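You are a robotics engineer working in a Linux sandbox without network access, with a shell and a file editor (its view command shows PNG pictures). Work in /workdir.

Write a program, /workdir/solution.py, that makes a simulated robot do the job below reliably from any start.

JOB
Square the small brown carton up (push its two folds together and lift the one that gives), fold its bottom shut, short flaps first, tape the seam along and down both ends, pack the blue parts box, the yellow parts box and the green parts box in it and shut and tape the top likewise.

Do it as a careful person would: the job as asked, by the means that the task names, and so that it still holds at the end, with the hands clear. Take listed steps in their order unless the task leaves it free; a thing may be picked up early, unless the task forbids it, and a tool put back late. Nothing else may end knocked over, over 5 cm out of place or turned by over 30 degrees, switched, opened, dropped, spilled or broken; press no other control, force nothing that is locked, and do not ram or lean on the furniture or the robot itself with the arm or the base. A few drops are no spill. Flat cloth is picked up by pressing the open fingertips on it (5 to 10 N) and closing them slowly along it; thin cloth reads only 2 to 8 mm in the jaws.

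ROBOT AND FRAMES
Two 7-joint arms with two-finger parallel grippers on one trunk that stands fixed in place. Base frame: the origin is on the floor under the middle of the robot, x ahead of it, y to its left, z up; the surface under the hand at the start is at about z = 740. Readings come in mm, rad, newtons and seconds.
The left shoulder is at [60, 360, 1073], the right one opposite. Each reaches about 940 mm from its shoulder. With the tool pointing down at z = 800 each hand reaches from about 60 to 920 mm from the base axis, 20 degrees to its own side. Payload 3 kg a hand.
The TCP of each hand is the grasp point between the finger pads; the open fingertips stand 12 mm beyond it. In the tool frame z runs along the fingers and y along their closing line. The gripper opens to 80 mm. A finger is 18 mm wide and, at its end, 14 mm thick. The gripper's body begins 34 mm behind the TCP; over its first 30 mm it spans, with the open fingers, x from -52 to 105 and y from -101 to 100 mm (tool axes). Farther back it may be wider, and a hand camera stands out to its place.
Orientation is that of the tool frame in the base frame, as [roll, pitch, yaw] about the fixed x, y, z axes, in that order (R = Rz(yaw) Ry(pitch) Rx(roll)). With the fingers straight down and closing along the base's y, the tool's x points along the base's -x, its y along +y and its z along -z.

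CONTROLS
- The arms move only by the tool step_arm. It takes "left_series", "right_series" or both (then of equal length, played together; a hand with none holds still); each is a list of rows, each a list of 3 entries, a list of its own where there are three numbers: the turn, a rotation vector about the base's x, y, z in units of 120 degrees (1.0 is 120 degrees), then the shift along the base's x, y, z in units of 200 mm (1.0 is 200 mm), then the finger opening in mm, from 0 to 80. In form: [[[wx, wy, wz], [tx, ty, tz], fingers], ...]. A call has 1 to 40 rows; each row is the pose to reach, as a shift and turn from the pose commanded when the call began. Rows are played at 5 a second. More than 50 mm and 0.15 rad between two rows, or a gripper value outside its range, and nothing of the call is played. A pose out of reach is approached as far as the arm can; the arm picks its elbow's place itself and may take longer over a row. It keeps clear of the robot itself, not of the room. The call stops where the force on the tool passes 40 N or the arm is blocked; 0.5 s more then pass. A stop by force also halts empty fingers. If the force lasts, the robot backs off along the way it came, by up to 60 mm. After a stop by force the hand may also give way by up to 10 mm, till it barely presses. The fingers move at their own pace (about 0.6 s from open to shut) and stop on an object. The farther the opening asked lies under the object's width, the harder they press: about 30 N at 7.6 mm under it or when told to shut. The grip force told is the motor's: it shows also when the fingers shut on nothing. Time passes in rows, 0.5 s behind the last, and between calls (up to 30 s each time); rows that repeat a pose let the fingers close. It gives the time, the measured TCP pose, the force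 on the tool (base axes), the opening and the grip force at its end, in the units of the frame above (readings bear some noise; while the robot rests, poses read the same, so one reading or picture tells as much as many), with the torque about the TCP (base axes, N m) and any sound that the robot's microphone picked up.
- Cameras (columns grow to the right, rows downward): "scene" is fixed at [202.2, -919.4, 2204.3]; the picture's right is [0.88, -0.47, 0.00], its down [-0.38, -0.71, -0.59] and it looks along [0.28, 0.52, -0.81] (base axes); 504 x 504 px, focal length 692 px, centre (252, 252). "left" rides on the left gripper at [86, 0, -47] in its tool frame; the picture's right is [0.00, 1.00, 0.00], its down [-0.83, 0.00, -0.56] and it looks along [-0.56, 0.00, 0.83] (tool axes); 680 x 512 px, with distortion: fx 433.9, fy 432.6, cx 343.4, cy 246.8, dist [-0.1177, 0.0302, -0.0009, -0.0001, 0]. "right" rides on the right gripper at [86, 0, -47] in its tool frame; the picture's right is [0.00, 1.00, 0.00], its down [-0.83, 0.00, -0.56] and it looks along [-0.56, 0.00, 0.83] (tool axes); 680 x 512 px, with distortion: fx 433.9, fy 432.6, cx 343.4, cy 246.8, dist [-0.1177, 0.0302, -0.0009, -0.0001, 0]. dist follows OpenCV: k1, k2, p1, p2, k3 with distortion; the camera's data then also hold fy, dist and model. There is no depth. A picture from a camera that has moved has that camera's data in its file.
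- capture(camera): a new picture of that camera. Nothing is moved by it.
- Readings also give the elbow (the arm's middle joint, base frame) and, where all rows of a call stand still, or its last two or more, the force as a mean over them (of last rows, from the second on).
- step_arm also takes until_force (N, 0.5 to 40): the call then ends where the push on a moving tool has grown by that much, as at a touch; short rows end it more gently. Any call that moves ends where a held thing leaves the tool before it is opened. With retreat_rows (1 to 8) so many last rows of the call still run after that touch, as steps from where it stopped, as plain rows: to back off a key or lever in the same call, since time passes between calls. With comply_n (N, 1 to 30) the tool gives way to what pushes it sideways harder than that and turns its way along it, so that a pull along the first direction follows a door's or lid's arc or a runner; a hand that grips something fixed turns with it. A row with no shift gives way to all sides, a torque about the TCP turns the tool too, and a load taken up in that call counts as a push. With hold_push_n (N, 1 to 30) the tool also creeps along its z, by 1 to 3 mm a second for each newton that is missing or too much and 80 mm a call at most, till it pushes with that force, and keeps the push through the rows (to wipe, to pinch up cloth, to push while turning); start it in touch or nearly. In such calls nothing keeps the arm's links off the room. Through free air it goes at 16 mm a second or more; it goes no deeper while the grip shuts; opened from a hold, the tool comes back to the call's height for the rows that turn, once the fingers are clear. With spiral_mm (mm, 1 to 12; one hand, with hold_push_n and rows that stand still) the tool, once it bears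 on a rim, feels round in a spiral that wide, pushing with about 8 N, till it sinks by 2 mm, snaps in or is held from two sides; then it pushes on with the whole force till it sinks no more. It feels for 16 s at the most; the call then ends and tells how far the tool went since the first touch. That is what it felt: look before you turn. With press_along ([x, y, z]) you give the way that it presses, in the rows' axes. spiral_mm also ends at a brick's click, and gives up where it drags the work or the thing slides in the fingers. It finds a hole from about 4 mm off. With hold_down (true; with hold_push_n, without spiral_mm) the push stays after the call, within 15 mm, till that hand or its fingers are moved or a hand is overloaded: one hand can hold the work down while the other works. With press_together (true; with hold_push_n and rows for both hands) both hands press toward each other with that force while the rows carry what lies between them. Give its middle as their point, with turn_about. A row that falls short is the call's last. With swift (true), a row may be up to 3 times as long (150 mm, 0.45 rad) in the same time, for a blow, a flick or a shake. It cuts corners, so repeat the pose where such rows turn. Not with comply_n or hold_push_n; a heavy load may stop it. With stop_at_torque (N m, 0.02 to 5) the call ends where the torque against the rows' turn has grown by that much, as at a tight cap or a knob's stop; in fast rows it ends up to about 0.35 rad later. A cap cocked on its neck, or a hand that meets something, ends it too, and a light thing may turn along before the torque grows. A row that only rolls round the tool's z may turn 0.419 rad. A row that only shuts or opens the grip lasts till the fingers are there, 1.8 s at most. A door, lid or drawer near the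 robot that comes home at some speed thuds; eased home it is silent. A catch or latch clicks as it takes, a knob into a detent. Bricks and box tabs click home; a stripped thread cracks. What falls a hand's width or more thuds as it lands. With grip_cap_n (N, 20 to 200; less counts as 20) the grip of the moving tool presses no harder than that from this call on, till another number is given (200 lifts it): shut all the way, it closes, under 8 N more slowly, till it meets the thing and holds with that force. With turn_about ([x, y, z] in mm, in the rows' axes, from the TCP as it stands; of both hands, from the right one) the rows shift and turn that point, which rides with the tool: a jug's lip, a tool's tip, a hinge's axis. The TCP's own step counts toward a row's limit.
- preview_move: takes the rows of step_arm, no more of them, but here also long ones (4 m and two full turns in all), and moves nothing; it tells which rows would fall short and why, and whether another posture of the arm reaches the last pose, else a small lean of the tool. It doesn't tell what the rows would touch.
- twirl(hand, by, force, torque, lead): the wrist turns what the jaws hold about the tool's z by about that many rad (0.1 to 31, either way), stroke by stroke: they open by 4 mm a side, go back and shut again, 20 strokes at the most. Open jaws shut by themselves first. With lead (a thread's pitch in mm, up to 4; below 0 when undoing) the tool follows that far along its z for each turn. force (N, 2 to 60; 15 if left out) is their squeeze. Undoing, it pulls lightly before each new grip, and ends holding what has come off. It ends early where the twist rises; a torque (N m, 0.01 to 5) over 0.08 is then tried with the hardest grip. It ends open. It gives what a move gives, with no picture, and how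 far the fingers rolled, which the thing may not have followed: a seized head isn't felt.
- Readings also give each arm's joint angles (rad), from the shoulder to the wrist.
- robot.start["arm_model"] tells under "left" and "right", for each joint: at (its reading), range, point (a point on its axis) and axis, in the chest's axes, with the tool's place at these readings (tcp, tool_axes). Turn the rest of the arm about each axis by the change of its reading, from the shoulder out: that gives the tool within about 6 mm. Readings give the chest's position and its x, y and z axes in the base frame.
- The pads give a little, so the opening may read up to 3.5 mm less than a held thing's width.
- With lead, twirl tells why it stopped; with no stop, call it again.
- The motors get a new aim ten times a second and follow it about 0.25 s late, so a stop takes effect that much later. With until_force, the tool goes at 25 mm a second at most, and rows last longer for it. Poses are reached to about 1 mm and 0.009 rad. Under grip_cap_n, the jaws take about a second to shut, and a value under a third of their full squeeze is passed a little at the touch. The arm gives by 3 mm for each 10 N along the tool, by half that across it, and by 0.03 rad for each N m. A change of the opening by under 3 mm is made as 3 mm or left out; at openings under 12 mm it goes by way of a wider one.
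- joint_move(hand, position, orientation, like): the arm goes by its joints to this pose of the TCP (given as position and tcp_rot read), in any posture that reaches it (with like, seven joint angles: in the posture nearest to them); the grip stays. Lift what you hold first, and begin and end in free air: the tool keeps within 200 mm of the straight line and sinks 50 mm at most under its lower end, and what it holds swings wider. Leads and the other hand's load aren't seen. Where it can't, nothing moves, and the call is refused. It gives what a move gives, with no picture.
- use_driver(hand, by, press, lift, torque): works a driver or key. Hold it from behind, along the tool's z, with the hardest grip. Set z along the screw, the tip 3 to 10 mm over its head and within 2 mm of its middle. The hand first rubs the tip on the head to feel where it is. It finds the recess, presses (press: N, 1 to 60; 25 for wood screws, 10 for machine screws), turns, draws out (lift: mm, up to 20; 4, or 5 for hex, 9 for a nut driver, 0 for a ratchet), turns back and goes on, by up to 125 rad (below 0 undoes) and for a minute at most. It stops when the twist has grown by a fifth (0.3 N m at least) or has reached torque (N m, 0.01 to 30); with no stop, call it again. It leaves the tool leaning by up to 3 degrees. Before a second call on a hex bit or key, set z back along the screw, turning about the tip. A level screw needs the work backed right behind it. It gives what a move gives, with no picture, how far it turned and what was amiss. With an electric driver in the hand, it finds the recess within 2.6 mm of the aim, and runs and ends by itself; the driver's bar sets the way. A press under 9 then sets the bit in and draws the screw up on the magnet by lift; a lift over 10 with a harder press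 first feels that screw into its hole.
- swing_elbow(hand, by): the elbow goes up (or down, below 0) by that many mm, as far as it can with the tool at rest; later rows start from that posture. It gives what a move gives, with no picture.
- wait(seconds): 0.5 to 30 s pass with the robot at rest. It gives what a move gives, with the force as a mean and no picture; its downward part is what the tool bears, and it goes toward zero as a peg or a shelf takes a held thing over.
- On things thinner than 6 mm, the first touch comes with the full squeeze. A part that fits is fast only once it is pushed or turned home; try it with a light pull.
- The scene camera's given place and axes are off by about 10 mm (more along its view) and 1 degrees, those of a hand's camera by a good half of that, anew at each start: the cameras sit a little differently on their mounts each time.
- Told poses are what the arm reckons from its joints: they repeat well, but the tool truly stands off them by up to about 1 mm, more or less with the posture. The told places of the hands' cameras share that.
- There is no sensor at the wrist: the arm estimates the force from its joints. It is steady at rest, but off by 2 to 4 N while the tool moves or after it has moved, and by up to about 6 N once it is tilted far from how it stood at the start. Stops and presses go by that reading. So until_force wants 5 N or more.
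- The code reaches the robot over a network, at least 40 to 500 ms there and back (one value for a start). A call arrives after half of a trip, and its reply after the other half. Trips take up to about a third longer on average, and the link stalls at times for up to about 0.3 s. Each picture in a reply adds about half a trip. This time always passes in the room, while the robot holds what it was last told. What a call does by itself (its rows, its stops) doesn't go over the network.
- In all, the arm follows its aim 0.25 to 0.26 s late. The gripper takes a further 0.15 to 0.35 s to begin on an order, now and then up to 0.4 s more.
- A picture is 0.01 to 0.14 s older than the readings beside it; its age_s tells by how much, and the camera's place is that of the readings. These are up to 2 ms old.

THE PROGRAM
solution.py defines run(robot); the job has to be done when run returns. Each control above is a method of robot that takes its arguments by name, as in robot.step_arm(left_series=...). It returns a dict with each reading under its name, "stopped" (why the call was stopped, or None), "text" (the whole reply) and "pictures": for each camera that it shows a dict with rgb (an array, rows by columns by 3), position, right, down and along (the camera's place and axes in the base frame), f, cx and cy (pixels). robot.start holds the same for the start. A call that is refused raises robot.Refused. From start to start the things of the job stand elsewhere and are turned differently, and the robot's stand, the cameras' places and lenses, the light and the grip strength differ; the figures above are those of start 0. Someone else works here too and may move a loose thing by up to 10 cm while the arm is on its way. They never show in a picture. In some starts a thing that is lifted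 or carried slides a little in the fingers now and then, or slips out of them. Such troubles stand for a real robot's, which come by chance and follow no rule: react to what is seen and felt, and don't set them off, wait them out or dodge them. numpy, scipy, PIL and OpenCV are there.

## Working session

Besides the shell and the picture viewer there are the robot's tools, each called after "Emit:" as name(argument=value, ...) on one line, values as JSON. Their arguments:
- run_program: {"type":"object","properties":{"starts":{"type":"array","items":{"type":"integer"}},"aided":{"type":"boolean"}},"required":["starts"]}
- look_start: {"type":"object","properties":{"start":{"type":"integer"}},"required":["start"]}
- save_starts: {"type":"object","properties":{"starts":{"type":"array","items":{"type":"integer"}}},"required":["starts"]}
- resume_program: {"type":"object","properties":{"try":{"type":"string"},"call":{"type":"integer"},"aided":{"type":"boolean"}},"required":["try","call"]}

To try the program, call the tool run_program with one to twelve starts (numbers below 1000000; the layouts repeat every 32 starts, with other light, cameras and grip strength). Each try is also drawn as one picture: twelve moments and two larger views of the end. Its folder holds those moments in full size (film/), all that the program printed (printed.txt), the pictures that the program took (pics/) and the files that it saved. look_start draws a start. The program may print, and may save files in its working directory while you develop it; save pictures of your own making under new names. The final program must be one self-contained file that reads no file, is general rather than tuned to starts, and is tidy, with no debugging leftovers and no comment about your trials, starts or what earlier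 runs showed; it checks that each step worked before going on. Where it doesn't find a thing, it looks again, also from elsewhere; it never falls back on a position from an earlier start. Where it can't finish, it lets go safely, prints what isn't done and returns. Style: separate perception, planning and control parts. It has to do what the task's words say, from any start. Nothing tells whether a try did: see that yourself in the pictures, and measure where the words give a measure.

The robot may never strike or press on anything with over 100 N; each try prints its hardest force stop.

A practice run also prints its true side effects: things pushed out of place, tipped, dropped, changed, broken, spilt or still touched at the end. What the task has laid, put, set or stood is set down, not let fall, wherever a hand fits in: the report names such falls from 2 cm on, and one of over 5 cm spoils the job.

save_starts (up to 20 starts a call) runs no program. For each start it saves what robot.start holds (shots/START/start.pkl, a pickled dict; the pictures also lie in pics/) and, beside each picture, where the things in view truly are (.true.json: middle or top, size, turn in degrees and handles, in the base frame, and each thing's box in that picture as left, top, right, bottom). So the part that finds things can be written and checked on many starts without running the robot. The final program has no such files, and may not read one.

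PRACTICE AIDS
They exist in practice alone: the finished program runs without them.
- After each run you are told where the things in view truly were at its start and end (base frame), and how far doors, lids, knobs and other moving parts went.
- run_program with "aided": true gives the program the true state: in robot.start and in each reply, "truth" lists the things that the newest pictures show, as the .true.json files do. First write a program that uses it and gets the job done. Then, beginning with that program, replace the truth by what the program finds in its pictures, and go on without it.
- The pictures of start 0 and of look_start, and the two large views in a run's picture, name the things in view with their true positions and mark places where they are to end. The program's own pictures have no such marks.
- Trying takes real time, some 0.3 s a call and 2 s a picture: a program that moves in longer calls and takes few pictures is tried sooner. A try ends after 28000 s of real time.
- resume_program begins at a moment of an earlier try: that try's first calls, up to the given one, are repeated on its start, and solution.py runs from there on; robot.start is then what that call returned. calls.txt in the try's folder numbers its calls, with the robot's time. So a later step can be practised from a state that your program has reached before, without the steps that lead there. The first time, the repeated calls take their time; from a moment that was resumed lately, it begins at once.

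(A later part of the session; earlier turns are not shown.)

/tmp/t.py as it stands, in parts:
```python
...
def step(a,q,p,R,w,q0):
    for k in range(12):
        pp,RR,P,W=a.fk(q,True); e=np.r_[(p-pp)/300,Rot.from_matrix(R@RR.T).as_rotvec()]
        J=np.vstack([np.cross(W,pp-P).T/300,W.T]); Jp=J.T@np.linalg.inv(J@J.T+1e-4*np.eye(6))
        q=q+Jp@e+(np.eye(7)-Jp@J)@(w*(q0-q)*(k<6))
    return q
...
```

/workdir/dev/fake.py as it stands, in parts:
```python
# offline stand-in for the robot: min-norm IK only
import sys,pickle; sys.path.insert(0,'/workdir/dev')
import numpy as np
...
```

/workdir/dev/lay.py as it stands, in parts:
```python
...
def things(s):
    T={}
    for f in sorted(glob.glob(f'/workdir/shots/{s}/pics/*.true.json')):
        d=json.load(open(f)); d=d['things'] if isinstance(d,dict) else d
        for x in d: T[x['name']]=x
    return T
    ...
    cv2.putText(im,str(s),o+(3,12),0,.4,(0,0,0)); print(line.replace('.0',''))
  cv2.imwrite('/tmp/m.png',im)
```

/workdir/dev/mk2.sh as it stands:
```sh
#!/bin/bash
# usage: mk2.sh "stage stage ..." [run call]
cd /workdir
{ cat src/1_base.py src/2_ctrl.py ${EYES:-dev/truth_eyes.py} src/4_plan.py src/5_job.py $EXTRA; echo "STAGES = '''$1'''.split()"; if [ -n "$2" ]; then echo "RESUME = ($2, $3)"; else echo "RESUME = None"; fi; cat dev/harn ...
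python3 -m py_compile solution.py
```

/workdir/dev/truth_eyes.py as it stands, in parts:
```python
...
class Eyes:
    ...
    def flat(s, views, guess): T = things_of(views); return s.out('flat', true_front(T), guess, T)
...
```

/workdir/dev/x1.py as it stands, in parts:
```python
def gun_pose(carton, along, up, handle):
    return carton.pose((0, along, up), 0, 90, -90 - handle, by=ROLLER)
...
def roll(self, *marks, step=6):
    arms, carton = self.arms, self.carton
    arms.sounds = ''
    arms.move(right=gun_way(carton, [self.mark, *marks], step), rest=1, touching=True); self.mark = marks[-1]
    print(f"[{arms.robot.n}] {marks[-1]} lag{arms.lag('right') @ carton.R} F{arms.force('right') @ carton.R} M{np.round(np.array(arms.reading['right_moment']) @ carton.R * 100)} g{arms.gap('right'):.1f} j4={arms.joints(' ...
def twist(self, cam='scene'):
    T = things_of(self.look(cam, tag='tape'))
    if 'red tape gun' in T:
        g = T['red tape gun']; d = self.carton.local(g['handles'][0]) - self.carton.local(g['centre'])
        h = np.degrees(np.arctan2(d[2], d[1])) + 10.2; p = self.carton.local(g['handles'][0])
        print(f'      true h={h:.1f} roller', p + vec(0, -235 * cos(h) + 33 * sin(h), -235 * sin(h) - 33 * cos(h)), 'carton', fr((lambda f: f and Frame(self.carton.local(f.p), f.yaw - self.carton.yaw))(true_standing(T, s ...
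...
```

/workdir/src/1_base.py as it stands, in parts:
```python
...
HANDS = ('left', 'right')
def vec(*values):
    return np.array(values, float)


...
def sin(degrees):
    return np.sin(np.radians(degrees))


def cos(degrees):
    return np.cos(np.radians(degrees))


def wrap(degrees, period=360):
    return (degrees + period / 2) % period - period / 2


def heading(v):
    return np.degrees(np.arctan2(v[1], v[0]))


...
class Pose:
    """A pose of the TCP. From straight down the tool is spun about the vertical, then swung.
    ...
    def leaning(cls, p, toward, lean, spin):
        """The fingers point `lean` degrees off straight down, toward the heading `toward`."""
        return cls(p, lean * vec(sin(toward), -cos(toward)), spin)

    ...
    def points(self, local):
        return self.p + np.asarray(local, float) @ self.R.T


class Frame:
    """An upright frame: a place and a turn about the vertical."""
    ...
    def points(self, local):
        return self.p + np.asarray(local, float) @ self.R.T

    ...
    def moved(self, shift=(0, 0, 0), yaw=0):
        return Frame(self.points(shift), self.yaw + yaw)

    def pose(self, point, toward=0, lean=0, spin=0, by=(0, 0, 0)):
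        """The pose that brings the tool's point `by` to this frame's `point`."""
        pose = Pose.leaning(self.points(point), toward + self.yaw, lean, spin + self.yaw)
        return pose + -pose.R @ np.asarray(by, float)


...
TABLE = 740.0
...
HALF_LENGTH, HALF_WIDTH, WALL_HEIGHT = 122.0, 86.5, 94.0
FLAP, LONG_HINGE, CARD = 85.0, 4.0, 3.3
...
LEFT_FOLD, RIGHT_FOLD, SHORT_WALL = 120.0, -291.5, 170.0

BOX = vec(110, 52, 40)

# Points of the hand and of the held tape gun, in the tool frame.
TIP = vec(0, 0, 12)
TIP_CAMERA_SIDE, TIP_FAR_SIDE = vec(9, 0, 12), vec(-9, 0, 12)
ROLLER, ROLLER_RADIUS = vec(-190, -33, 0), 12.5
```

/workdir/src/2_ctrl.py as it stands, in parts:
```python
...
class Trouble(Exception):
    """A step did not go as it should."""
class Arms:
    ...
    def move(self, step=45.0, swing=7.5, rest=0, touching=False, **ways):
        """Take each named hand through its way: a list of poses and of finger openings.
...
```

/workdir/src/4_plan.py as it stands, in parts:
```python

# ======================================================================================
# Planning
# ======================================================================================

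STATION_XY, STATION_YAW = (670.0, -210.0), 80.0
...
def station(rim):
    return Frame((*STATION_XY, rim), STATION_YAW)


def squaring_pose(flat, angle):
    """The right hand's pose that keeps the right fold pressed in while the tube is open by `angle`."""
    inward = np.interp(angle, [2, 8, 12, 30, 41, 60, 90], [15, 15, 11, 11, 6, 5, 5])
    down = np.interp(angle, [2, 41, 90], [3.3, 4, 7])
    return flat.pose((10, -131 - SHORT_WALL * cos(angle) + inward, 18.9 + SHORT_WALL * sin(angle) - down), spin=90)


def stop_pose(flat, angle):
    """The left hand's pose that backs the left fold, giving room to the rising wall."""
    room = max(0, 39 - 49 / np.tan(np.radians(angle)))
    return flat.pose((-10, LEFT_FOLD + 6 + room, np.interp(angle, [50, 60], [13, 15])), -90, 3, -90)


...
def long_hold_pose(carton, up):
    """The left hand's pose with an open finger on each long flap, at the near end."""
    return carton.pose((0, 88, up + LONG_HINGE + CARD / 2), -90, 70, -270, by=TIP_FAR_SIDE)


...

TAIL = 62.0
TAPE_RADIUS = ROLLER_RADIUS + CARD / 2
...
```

```bash
cd /workdir; cat > dev/x2.py <<'E'

def tape1(self):
    arms, carton = self.arms, self.carton
    arms.move(left=long_hold_pose(carton, -14), step=3, touching=True)
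    self.mark = (-156, -64, 84); start = gun_pose(carton, *self.mark)
    arms.move(right=[Pose.leaning((680, -420, 1120), 80, 60, -55), start + 130 * Z, start], step=25, swing=5, rest=1)
    self.roll(self.mark)
    for y in (-136, -134.5, -133, -132, -131, -130, -129, -128, -126):
        self.roll((y, -12, 84), step=4)
        self.roll((y, -56, 84), step=4)
    self.twist()
for f in (tape1,): setattr(Job, f.__name__, f)
E
EXTRA="dev/x1.py dev/x2.py" dev/mk2.sh "survey draw_near square prop stand_up fold_short fold_long take_gun tape1" 39 87
```

```text
(no output)
```

Emit:
resume_program(try="runs/039_start10", call=87, aided=true)

```text
start 10: the program ran to its end; ended at 266 s after 22 calls; force stops 0; side effects: pc carton back bottom is still touched; pc carton front bottom is still touched; pc gun is still touched; picture: runs/044_start10/film.png
truly, at the start (base frame, mm): small brown carton middle [730.0, -100.0, 742.0], turned -90.0 degrees; blue parts box middle [915.0, 106.0, 760.0], turned 109.0 degrees; small brown carton inside top [685.0, -100.0, 828.0], turned -90.0 degrees; yellow parts box middle [658.0, 217.0, 760.0], turned 137.0 degrees; green parts box middle [815.0, 119.0, 760.0], turned 89.0 degrees; small brown carton back bottom flap middle [636.0, -270.0, 752.0], turned to 0.0 degrees (shut 90.0, open 0.0); small brown carton right bottom flap middle [640.0, -305.0, 745.0], turned to -0.0 degrees (shut 90.0, open 0.0); small brown carton back wall middle [730.0, -270.0, 752.0], turned to 178.0 degrees (shut 90.0, open 0.0); small brown carton right wall middle [730.0, -305.0, 745.0], turned to 2.0 degrees (shut 90.0, open 0.0); small brown carton front bottom flap middle [636.0, -100.0, 742.0], turned to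 0.0 degrees (shut 90.0, open 0.0); small brown carton left bottom flap middle [640.0, -65.0, 749.0], turned to 0.0 degrees (shut 90.0, open 0.0); red button middle [640.0, 380.0, 746.0], turned -90.0 degrees; small brown carton back top flap middle [824.0, -270.0, 752.0], turned to 0.0 degrees (shut 90.0, open 0.0); small brown carton right top flap middle [820.0, -305.0, 745.0], turned to -0.0 degrees (shut 90.0, open 0.0); cream shaft socket middle [633.0, 459.0, 750.0], turned -80.0 degrees; small brown carton left wall middle [730.0, -65.0, 749.0], turned to 2.0 degrees (shut 90.0, open 0.0)
truly, at the end (base frame, mm): small brown carton middle [656.0, -316.0, 876.0], turned -13.0 degrees; blue parts box middle [915.0, 106.0, 760.0], turned 109.0 degrees; small brown carton inside top [676.0, -231.0, 921.0], turned -13.0 degrees; yellow parts box middle [658.0, 217.0, 760.0], turned 137.0 degrees; green parts box middle [815.0, 119.0, 760.0], turned 89.0 degrees; small brown carton left bottom flap middle [602.0, -216.0, 923.0], turned to 90.0 degrees (shut 90.0, open 0.0); small brown carton left wall middle [560.0, -204.0, 876.0], turned to 87.7 degrees (shut 90.0, open 0.0); red tape gun middle [839.0, -272.0, 1013.0], turned -15.0 degrees; small brown carton front bottom flap middle [666.0, -274.0, 927.0], turned to 90.3 degrees (shut 90.0, open 0.0); small brown carton back bottom flap middle [692.0, -190.0, 927.0], turned to 90.3 degrees (shut 90.0, open 0.0); small brown carton back wall middle [702.0, -148.0, 876.0], turned to 92.3 degrees (shut 90.0, open 0.0); small brown carton right bottom flap middle [756.0, -248.0, 923.0], turned to 90.0 degrees (shut 90.0, open 0.0); small brown carton left top flap middle [560.0, -204.0, 786.0], turned to 0.0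 degrees (shut 90.0, open 0.0); small brown carton right wall middle [797.0, -260.0, 876.0], turned to 87.7 degrees (shut 90.0, open 0.0); small brown carton front top flap middle [656.0, -315.0, 783.0], turned to 1.6 degrees (shut 90.0, open 0.0); small brown carton right top flap middle [797.0, -260.0, 787.0], turned to -0.0 degrees (shut 90.0, open 0.0)
truly, parts that move: small brown carton back bottom flap turns from 90 (shut) to 0 (open) degrees: 0 at the start, 0 to 90.3 on the way, 90.3 at the end; small brown carton right bottom flap turns from 90 (shut) to 0 (open) degrees: -0 at the start, -0 to 90 on the way, 90 at the end; small brown carton back wall turns from 90 (shut) to 0 (open) degrees: 178 at the start, 92.3 to 178 on the way, 92.3 at the end; small brown carton right wall turns from 90 (shut) to 0 (open) degrees: 2 at the start, 2 to 87.7 on the way, 87.7 at the end; small brown carton front bottom flap turns from 90 (shut) to 0 (open) degrees: 0 at the start, 0 to 90.3 on the way, 90.3 at the end; small brown carton left bottom flap turns from 90 (shut) to 0 (open) degrees: 0 at the start, 0 to 90 on the way, 90 at the end; small brown carton back top flap turns from 90 (shut) to 0 (open) degrees: 0 at the start, 0 to 0 on the way, 0 at the end; small brown carton right top flap turns from 90 (shut) to 0 (open) degrees: -0 at the start, -0 to -0 on the way, -0 at the end
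== tape1 @87 t=197
[90] (-156, -64, 84) lag[-0.6 -0.1 -0. ] F[ 1.7  0.9 -4.9] M[ 23.  16. -20.] g21.8 j4=1.22 
[91] (-136, -12, 84) lag[-0.4 -0.2  0.2] F[ 2.7  0.5 -4.3] M[ 11.  17. -16.] g21.8 j4=1.34 
[92] (-136, -56, 84) lag[-0.4  0.4 -0. ] F[ 0.4  1.5 -4.6] M[ 15.  12. -17.] g21.8 j4=1.35 
[93] (-134.5, -12, 84) lag[-0.6 -0.5  0.2] F[ 2.6  0.9 -5.7] M[-23.   3. -46.] g21.8 j4=1.35 
[94] (-134.5, -56, 84) lag[-0.2 -0.9  0.4] F[ 1.8 -0.1 -3.4] M[-18.  33. -14.] g21.8 j4=1.35 
[95] (-133, -12, 84) lag[-0.4 -0.5  0.5] F[ 1.8 -2.8 -3.6] M[-41.  33. -22.] g21.8 j4=1.36 
[96] (-133, -56, 84) lag[-0.1 -0.7  0.7] F[ 3.  -1.8 -5.9] M[-53.   9. -13.] g21.8 j4=1.36 
[97] (-132, -12, 84) lag[ 0.2 -0.6  0.4] F[ 2.3 -1.8 -5.8] M[-49.  10. -32.] g22.1 j4=1.36 rip
[98] (-132, -56, 84) lag[-0.2 -0.5  0.8] F[ 2. -1. -5.] M[-45.   9. -29.] g22.1 j4=1.37 rip
[99] (-131, -12, 84) lag[-0.7 -0.8 -0. ] F[ 1.9 -1.3 -4.1] M[-55.  31. -39.] g22.1 j4=1.37 rip, rip
[100] (-131, -56, 84) lag[-0.4 -0.8  1.5] F[ 1.7 -2.3 -5.3] M[-51.   2. -19.] g22.1 j4=1.38 rip
[101] (-130, -12, 84) lag[-0.8 -0.9  0.7] F[ 2.1 -2.9 -5. ] M[-61.  18. -32.] g22.1 j4=1.38 rip, rip
[102] (-130, -56, 84) lag[-0.8 -1.   1.6] F[ 1.1 -3.7 -5.5] M[-62.  10.  -1.] g22.1 j4=1.38 rip
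[103] (-129, -12, 84) lag[-0.6 -0.8  0.9] F[ 1.4 -3.4 -5.4] M[-60.  20. -21.] g22.1 j4=1.38 rip, rip
[104] (-129, -56, 84) lag[-1.1 -1.4  1. ] F[ 2.5 -3.5 -4.9] M[-63.  16.   2.] g22.1 j4=1.38 rip
[105] (-128, -12, 84) lag[-0.8 -0.6  0.6] F[ 3.4 -3.1 -6.1] M[-65.  12. -20.] g22.1 j4=1.39 rip, rip
[106] (-128, -56, 84) lag[-0.1 -0.7  1.8] F[ 0.4 -2.1 -3.5] M[-66.  26. -21.] g22.1 j4=1.39 rip
[107] (-126, -12, 84) lag[-0.3 -0.8  0.8] F[ 0.6 -1.9 -5.8] M[-76.   8. -36.] g22.4 j4=1.40 rip, rip
[108] (-126, -56, 84) lag[-0.3 -1.   0.5] F[ 1.2 -3.3 -5.7] M[-62.  12.  -8.] g22.4 j4=1.40 rip
      true h=81.2 roller [  -0.7 -137.2  -57.3] carton [0.5 0.1 0. ] 0.0
== end @109 t=265
```

```bash
cd /workdir; cat > /tmp/l2.py <<'E'
import sys; sys.path.insert(0,'/workdir/dev')
from lay import *
S=0.42; W,H=400,225; im=np.full((H*8,W*4,3),255,np.uint8)
for s in range(32):
    T=things(s); o=np.array([(s%4)*W,(s//4)*H])
    px=lambda p:(o+np.array([(480-p[1])*S,(1030-p[0])*S])).astype(int)
    def rect(c,yaw,a0,a1,b0,b1,col):
        e=np.array([np.cos(np.radians(yaw)),np.sin(np.radians(yaw))]); n=np.array([-e[1],e[0]])
        cv2.polylines(im,[np.array([px(np.array(c[:2])+a*e+b*n) for a,b in((a0,b0),(a1,b0),(a1,b1),(a0,b1))])],True,col,1)
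    sub=im[o[1]:o[1]+H,o[0]:o[0]+W]
    for sy in(360,-360): cv2.circle(sub,px((60,sy))-o,int(790*S),(220,220,220))
    cv2.rectangle(im,o,o+(W,H),(0,0,0)); rect((670,-210),80,-86,86,-122,122,(255,180,255))
    c=T.get('small brown carton')
    if c: rect(c['centre'],c['yaw'],-120,min(290,c['centre'][1]+465),-136,136,(40,90,140))
    for n,col in(('blue',(255,0,0)),('yellow',(0,190,220)),('green',(0,150,0))):
        b=T.get(n+' parts box')
        if b: rect(b['centre'],b['yaw'],-55,55,-26,26,col)
    for n,x in T.items():
        if 'carton' not in n and 'parts box' not in n and 'gun' not in n and 'centre' in x and 'size' in x and x['centre'][1]<470 and x['centre'][0]<1060:
            a,b=x['size'][0]/2,x['size'][1]/2; rect(x['centre'],x.get('yaw',0),-a,a,-b,b,(0,0,255) if 'leaf' in n else (100,100,100))
    cv2.putText(im,str(s),o+(3,14),0,.5,(0,0,0))
cv2.imwrite('/tmp/m.png',im)
print([ (s,x['centre'],x['size']) for s in (0,1,10,19) for n,x in things(s).items() if 'leaf' in n])
E
python3 /tmp/l2.py
```

```text
[]
```

View /tmp/m.png

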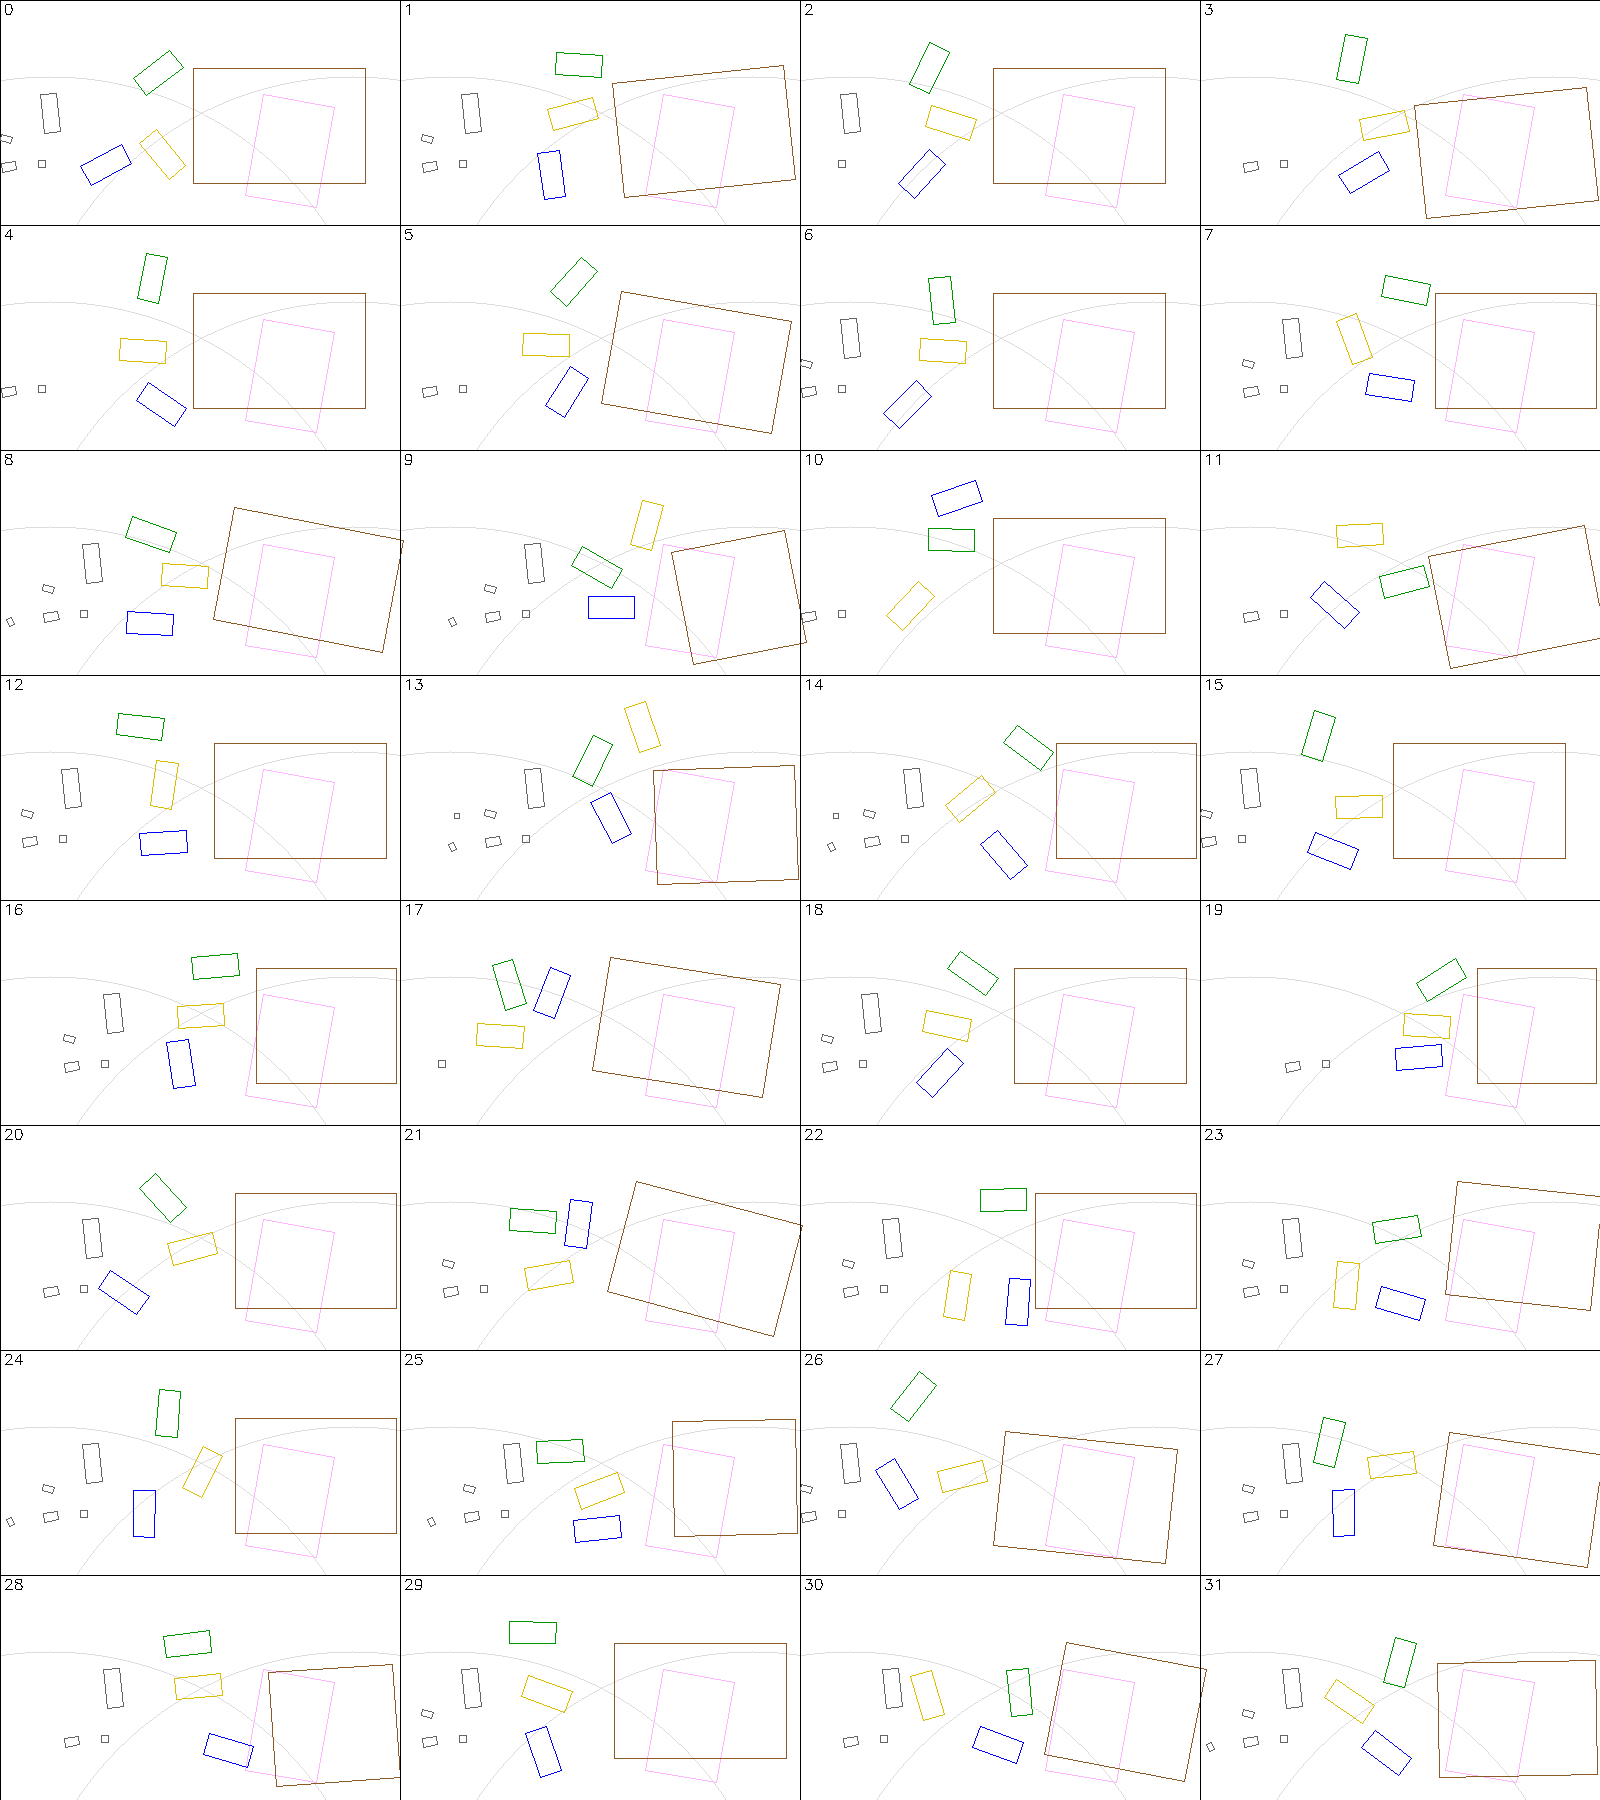

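```bash
cd /workdir; python3 - <<'E'
s=open('src/1_base.py').read()
s=s.replace("return np.degrees(np.arctan2(v[1], v[0]))","return np.degrees(np.arctan2(v[..., 1], v[..., 0]))")
s=s.replace("ROLLER, ROLLER_RADIUS = vec(-190, -33, 0), 12.5\n","ROLLER = vec(-178, -33, 0)\n")
s=s.replace("""BOX = vec(110, 52, 40)
""","""BOX = vec(110, 52, 40)
COLOURS = ('blue', 'yellow', 'green')

""")
s=s.replace("""

# ======================================================================================
# Known shapes""",'''

class Box(Frame):
    """A parts box as it lies: its frame is in the middle of its underside."""

    def __init__(self, p, yaw, size):
        super().__init__(p, yaw)
        self.size = size

    def outline(self):
        return self.points(rectangle(self.size[0] / 2, self.size[1] / 2))


def rectangle(x, y):
    """The corners of a level rectangle; x and y are each a half size or a pair of bounds."""
    (x0, x1), (y0, y1) = [v if np.ndim(v) else (-v, v) for v in (x, y)]
    return np.array([(x0, y0, 0), (x1, y0, 0), (x1, y1, 0), (x0, y1, 0)], float)


def along_outline(corners, count):
    shares = np.arange(count)[:, None] / count
    return np.vstack([a + shares * (b - a) for a, b in zip(corners, np.roll(corners, -1, 0))])


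# ======================================================================================
# Known shapes''')
open('src/1_base.py','w').write(s)

s=open('src/4_plan.py').read()
s=s[:s.index("TAIL = 62.0")]+'''# The roller's way: its middle along the seam and up, and the slope of the gun's handle. It leads
# up the far wall, along the seam and down the near wall, and swings wide of the two corners.
# On the walls it goes ever deeper, which keeps the push up as the handle turns in the jaws.
TAPE_START = (-158, -62, 86)
UP_FAR_WALL = [(-128, -62, 86), (-121, -34, 86), (-116, -6, 86)]
OVER_FAR_CORNER = [(-134, -1, 87), (-134, 14, 89), (-126, 22, 90), (-114, 22, 90), (-114, 15, 90)]
SEAM_MIDDLE, SEAM_END = (0, 15, 90), (121, 15, 90)
OVER_NEAR_CORNER = [(131, 21, 88), (144, 19, 80), (146, 10, 45), (144, -2, 30)]
DOWN_NEAR_WALL = [(130, -4, 22), (127, -30, 22), (124, -54, 22)]
TEAR_OFF = [(160, -56, 45), (215, -40, 72)]


def gun_way(carton, marks):
    """The right hand's poses that take the gun's roller through these marks."""
    spots = [vec(*marks[0])]
    for a, b in zip(np.array(marks, float), np.array(marks[1:], float)):
        count = int(np.ceil(max(np.linalg.norm(b[:2] - a[:2]) / (4 if max(a[1], b[1]) < 10 else 7), abs(b[2] - a[2]) / 4)))
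        spots += list(np.linspace(a, b, count + 1)[1:])
    return [carton.pose((0, along, up), 0, 90, -90 - slope, by=ROLLER) for along, up, slope in spots]


CLAMP_DEPTH, CLAMP_LEAN = 61.0, 58.0


def clamp_poses(centre, yaw, rolled, clear, lean):
    """Both hands' poses on the long walls of a carton that has been rolled over by `rolled`.

    Leaning hands bear on the upper edges of their fingertips.
    """
    frame, wall = Frame(centre, yaw), HALF_WIDTH + CARD / 2 + clear
    by, up = (TIP, 0) if lean == 90 else (TIP_CAMERA_SIDE if rolled > 90 else TIP_FAR_SIDE, 9)
    return {'left': frame.pose((wall, 0, up), -180, lean, -180 + rolled, by=by),
            'right': frame.pose((-wall, 0, up), 0, lean, -rolled, by=by)}


def together(steps):
    return {hand: [step[hand] for step in steps] for hand in HANDS}


GRASP_DEPTH, GRASP_OFFSET = 7.0, 7.0
HAND_MIDDLE = 26.5


def grasp_pose(box, spin, above=0.0):
    return Pose(box.p + (box.size[2] - GRASP_DEPTH + above) * Z - GRASP_OFFSET * vec(-cos(spin), -sin(spin), 0), spin=spin)


def packing_pose(carton, along, height, roll=0.0):
    """The right hand's pose in the open carton, which it nearly fills; `height` is over the table."""
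    return carton.pose((HAND_MIDDLE, along, TABLE + height - carton.p[2]), 90, roll, 0)


def drag_pose(hand, box, point, above):
    """A pose with the shut fingers on top of a box, leaning as far as it takes to reach the box."""
    out = box.p - SHOULDERS[hand]
    lean = np.interp(np.hypot(*out[:2]), [740, 905], [8, 40])
    frame = Frame(point + (box.size[2] + above) * Z, heading(out))
    return frame.pose((0, 0, 0), 0, lean, -180 if hand == 'left' else 180, by=TIP_FAR_SIDE)


SHOULDERS = {'left': vec(60, 360, 0), 'right': vec(60, -360, 0)}
MIDDLE_SPIN = {'left': -59.0, 'right': 59.0}
UPRIGHT_REACH, LEANING_REACH = 778.0, 915.0
HAND_OUTLINE = np.array([(x, side * y, 0) for x, y in ((-105, 30), (-70, 30), (-29, 102), (29, 102), (52, 45), (0, 60))
                         for side in (1, -1)], float) - GRASP_OFFSET * -X
FINGER_MARKS = np.array([(x, side * y, 0) for x in (-16, 0, 16) for y in (35, 46) for side in (1, -1)], float)


class Room:
    """How far places on the table are from a set of outlines."""

    def __init__(self, outlines, taken=None):
        free = np.ones(MAP_SHAPE, np.uint8) if taken is None else (~taken).astype(np.uint8)
        for outline in outlines:
            cv2.fillConvexPoly(free, map_cells(outline)[:, ::-1].astype(np.int32), 0)
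        self.distance = MAP_CELL * np.minimum(cv2.distanceTransform(free, cv2.DIST_L2, 3), 100)

    def around(self, places, yaws, shape):
        """The room left round the points of a shape that is put at each place with each yaw."""
        c, s = cos(yaws)[..., None], sin(yaws)[..., None]
        turned = np.stack([c * shape[:, 0] - s * shape[:, 1], s * shape[:, 0] + c * shape[:, 1]], -1)
        cells = np.clip(map_cells(places[..., None, :2] + turned), 0, np.subtract(MAP_SHAPE, 1))
        return self.distance[cells[..., 0], cells[..., 1]].min(-1)


class BoxPlanner:
    """Finds the fewest drags and lifts that get the parts boxes to where the hands can take them.

    `lying` and `standing` are the outlines of what is low and what is tall on the table now,
    `needed` those of the room that later steps need, and `later` that of the carton to be packed.
    """

    def __init__(self, clutter, lying, standing, needed, later):
        behind, brink = rectangle((905, 1200), 900), rectangle((0, 552), 900)
        self.clutter, self.fixed = clutter, [*lying, *standing, brink]
        self.tall, self.tall_later = Room([*standing, behind]), Room([later, behind])
        self.needed = Room(needed)
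        self.places = np.array([(x, y, TABLE) for x in range(590, 880, 14) for y in range(-150, 340, 14)], float)

    def spins(self, hand, places, yaws, tall):
        """The spin with which the hand can take a box from above; not a number where it cannot."""
        out = places - SHOULDERS[hand]
        middle = heading(out) + MIDDLE_SPIN[hand]
        first = middle + wrap(yaws - middle, 180)
        spins = np.full(np.shape(first), np.nan)
        for spin in (first - np.copysign(180, first - middle), first):
            fits = (abs(spin - middle) < 148) & (tall.around(places, spin, HAND_OUTLINE) > 10)
            spins = np.where(fits & (np.hypot(out[..., 0], out[..., 1]) < UPRIGHT_REACH), spin, spins)
        return spins

    def steps_left(self, places, yaws, size):
        """How many more moves a box at each place needs before the right hand can pack it."""
        can = lambda hand, tall: ~np.isnan(self.spins(hand, places, yaws, tall))
        aside = self.needed.around(places, yaws, along_outline(rectangle(*size[:2] / 2), 5)) > 4
        return np.select([aside & can('right', self.tall_later), aside & can('left', self.tall_later),
                          can('left', self.tall) | can('right', self.tall)], [0, 1, 2], 3)

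    def room(self, boxes, colour):
        return Room(self.fixed + [box.outline() for other, box in boxes.items() if other != colour], self.clutter)

    def fingers_fit(self, boxes, colour):
        box = boxes[colour]
        others = Room([other.outline() for name, other in boxes.items() if name != colour], self.clutter)
        return others.around(box.p, np.array(box.yaw), FINGER_MARKS) > 4

    def need(self, boxes, colour):
        box = boxes[colour]
        steps = int(self.steps_left(box.p, np.array(box.yaw), box.size))
        return steps if self.fingers_fit(boxes, colour) else max(steps, 2)

    def moves(self, boxes, colour):
        """Some good and unlike moves of one box, each as (kind, hand, the box afterwards)."""
        box, room, found = boxes[colour], self.room(boxes, colour), []
        outline = along_outline(rectangle(*box.size[:2] / 2), 6)
        takers = [hand for hand in HANDS if not np.isnan(self.spins(hand, box.p, np.array(box.yaw), self.tall))]
        if takers and self.fingers_fit(boxes, colour):
            places = np.repeat(self.places, 6, 0)
            yaws = np.resize(np.arange(0.0, 180, 30), len(places))
            options = [('lift', hand, ~np.isnan(self.spins(hand, places, yaws, self.tall))) for hand in takers]
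        else:
            places, yaws = self.places, np.full(len(self.places), box.yaw)
            way = box.p + np.linspace(0.1, 1, 10)[:, None, None] * (places - box.p)
            free = room.around(way, yaws, outline).min(0) > min(9, room.around(box.p, yaws[:1], outline)[0] - 3)
            clear = self.tall.around(way, yaws, np.zeros((1, 3))).min(0) >= 0
            reach = lambda hand, p: np.linalg.norm((p - SHOULDERS[hand])[..., :2], axis=-1)
            options = [('drag', hand, free & clear & (reach(hand, places) < max(reach(hand, box.p) + 10, UPRIGHT_REACH)))
                       for hand in HANDS if reach(hand, box.p) < LEANING_REACH]
        gaps = room.around(places, yaws, outline)
        worst = np.max([self.steps_left(places + 9 * way, yaws, box.size) for way in (X, -X, Y, -Y)], 0)
        cost = worst - np.minimum(gaps, 45) / 100 + np.linalg.norm(places - box.p, axis=1) / 2000
        for kind, hand, fits in options:
            left = np.where(fits & (gaps > 24), cost, np.inf)
            for _ in range(5):
                best = left.argmin()
                if left[best] < 2.5:
                    found.append((left[best] - worst[best], (kind, hand, Box(places[best], yaws[best], box.size))))
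                left[np.linalg.norm(places - places[best], axis=1) < 45] = np.inf
        return found

    def plan(self, boxes, allowed):
        """Moves, as (colour, kind, hand, box), after which no box needs more steps than it is allowed."""
        def excess(state):
            needs = {colour: self.need(state, colour) for colour in state}
            return sum(max(needs[colour] - most, 0) for colour, most in allowed.items()), sum(needs.values())

        beam = [(0.0, excess(boxes)[0], 0.0, [], boxes)]
        for _ in range(7):
            done = [entry for entry in beam if entry[1] == 0]
            if done:
                return done[0][3]
            grown = []
            for _, _, spent, moves, state in beam:
                for colour in state:
                    for cost, move in self.moves(state, colour):
                        after = {**state, colour: move[2]}
                        over, total = excess(after)
                        grown.append((over + 0.3 * total + spent + cost, over, spent + cost, moves + [(colour, *move)], after))
            beam = sorted(grown, key=lambda entry: entry[0])[:8]
        raise Trouble('there is no way to get the parts boxes within reach')
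'''
s=s.replace(" - GRASP_OFFSET * -X"," + GRASP_OFFSET * X")
s=s.replace("            clear = self.tall.around(way, yaws, np.zeros((1, 3))).min(0) >= 0\n","").replace("free & clear & (reach","free & (reach")
s=s.replace("np.interp(angle, [50, 60], [13, 15])), -90, 3, -90)","np.interp(angle, [50, 60], [13, 15])), -90, 1.5, -90)")
open('src/4_plan.py','w').write(s)

s=open('src/1_base.py').read()
s+='''
# The map of what lies on the table.
MAP_ORIGIN, MAP_CELL, MAP_SHAPE = vec(480, -420), 2.0, (280, 450)


def map_cells(points):
    return np.round((points[..., :2] - MAP_ORIGIN) / MAP_CELL).astype(int)
'''
open('src/1_base.py','w').write(s)

s=open('src/4_plan.py').read()
s=s.replace('''def squaring_pose(''','''def drawn_near(flat):
    """Where the flat carton has to lie, with its bottom flaps out over the table's edge."""
    return flat.moved((-max(flat.points((-WALL_HEIGHT / 2, LEFT_FOLD, 0))[0] - 590, 0) / cos(flat.yaw), 0, 0))


def squaring_pose(''',1)
s+='''

def clearing_planner(clutter, flat):
    """The planner for the time when the carton still lies flat."""
    near, carton = drawn_near(flat), station(TABLE)
    outline = rectangle(138, (RIGHT_FOLD, LEFT_FOLD))
    needed = [near.points(rectangle((-250, 25), (0, 190))), near.points(rectangle((0, 150), (0, 150))),
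              carton.points(rectangle(HALF_WIDTH + 25, HALF_LENGTH + 35))]
    return BoxPlanner(clutter, [flat.points(outline)], [], needed, carton.points(rectangle(HALF_WIDTH + 8, HALF_LENGTH + 8)))


def packing_planner(clutter, carton):
    outline = carton.points(rectangle(HALF_WIDTH + 4, HALF_LENGTH + 4))
    return BoxPlanner(clutter, [], [outline], [], outline)
'''
open('src/4_plan.py','w').write(s)
E
cat > dev/plantest.py <<'E'
import sys,time; sys.path.insert(0,'/workdir/dev')
for f in ('1_base','2_ctrl','4_plan'): exec(open(f'/workdir/src/{f}.py').read())
from lay import things
S=0.42; W,H=400,225; im=np.full((H*8,W*4,3),255,np.uint8); COL=dict(blue=(255,0,0),yellow=(0,190,220),green=(0,150,0))
rng=np.random.default_rng(int(sys.argv[1]) if len(sys.argv)>1 else 0)
for s in range(32):
    T=things(s); o=np.array([(s%4)*W,(s//4)*H]); px=lambda p:(o+np.array([(480-p[1])*S,(1030-p[0])*S])).astype(int)
    poly=lambda P,col,t=1:cv2.polylines(im,[np.array([px(p) for p in P])],True,col,t)
    c=T['small brown carton']; flat=Frame((*c['centre'][:2],740),c['yaw']+90)
    boxes={k:Box((*T[k+' parts box']['centre'][:2],740),T[k+' parts box']['yaw'],BOX) for k in COLOURS}
    sh=380-[380,T.get('red button',{'centre':[0,380]})['centre'][1]][1]
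    outl=[Frame((640,380-sh,0),0).points(rectangle(11,11)),Frame((760,360-sh,0),5).points(rectangle(48,21)),Frame((640,480-sh,0),0).points(rectangle(200,60))]
    clutter=Room(outl).distance==0
    for P in outl[:2]: poly(P,(100,100,100))
    poly(drawn_near(flat).points(rectangle(138,(0,120))),(40,90,140)); poly(station(0).points(rectangle(86,122)),(255,180,255)); cv2.rectangle(im,o,o+(W,H),(0,0,0))
    for k,b in boxes.items(): poly(b.outline(),COL[k])
    t=time.time(); line=f'{s:2d} '
    def do(planner,allowed,thick):
        global line
        for n in range(9):
            plan=planner.plan(boxes,allowed)
            if not plan: return
            k,kind,hand,b=plan[0]; line+=f'{k[0]}:{kind[0]}{hand[0]} '
            b=Box(b.p+np.r_[rng.normal(0,3,2),0],b.yaw+rng.normal(0,8 if kind=='drag' else 1),b.size)
            cv2.line(im,px(boxes[k].p),px(b.p),COL[k]); boxes[k]=b
            if thick: poly(b.outline(),COL[k],2)
        line+='LOOP '
    try:
        do(clearing_planner(clutter,flat),dict.fromkeys(COLOURS,1),True); line+='| '
        for k in COLOURS: do(packing_planner(clutter,station(0)),{k:0},False); del boxes[k]; line+='/ '
    except Trouble as e: line+='FAIL'
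    print(line,f'{time.time()-t:.1f}s',flush=True); cv2.putText(im,str(s),o+(3,14),0,.5,(0,0,0))
cv2.imwrite('/tmp/m.png',im)
E
python3 dev/plantest.py
```

```text
 0 g:dl y:ll | b:ll / y:ll / g:ll /  3.5s
 1 y:ll g:dl | / y:ll / g:ll /  3.0s
 2 g:dl | b:ll / y:ll / g:ll /  0.9s
 3 g:dl b:ll y:ll | / y:ll / g:ll /  8.9s
 4 g:dl b:ll | / y:ll / g:ll /  3.0s
 5 b:ll y:ll g:dl | / y:ll / g:ll /  9.3s
 6 g:dl | b:ll / y:ll / g:ll /  0.9s
 7 b:ll y:ll g:dl | / y:ll / /  8.0s
 8 y:ll g:dl g:ll y:ll | / y:ll / g:ll /  14.6s
 9 FAIL 15.0s
10 FAIL 12.2s
11 g:ll y:dl | b:ll / y:ll / /  3.4s
12 FAIL 12.5s
13 FAIL 12.4s
14 b:ll y:ll g:dl | / y:ll / g:ll /  10.7s
15 g:dl y:ll | / y:ll / g:ll /  3.3s
16 FAIL 12.6s
17 b:dl g:dl | / y:ll / g:ll /  2.5s
18 y:ll g:dl | / y:ll / g:ll /  2.7s
19 FAIL 13.3s
20 g:dl | b:ll / / g:ll /  0.8s
21 FAIL 11.5s
22 g:dl b:ll | / / g:ll /  3.4s
23 g:dl b:ll | / / g:ll /  3.5s
24 g:dl y:ll | / / g:ll /  3.0s
25 | b:ll / / g:ll /  0.5s
26 y:ll g:dl | b:ll / / g:ll /  3.0s
27 | / y:ll / g:ll /  0.3s
28 y:dl g:dl b:ll | / / g:ll /  9.1s
29 y:ll g:dl | / y:ll / g:ll /  2.9s
30 b:ll g:lr | / y:ll / /  3.8s
31 g:dl b:ll | / y:ll / /  3.3s
```

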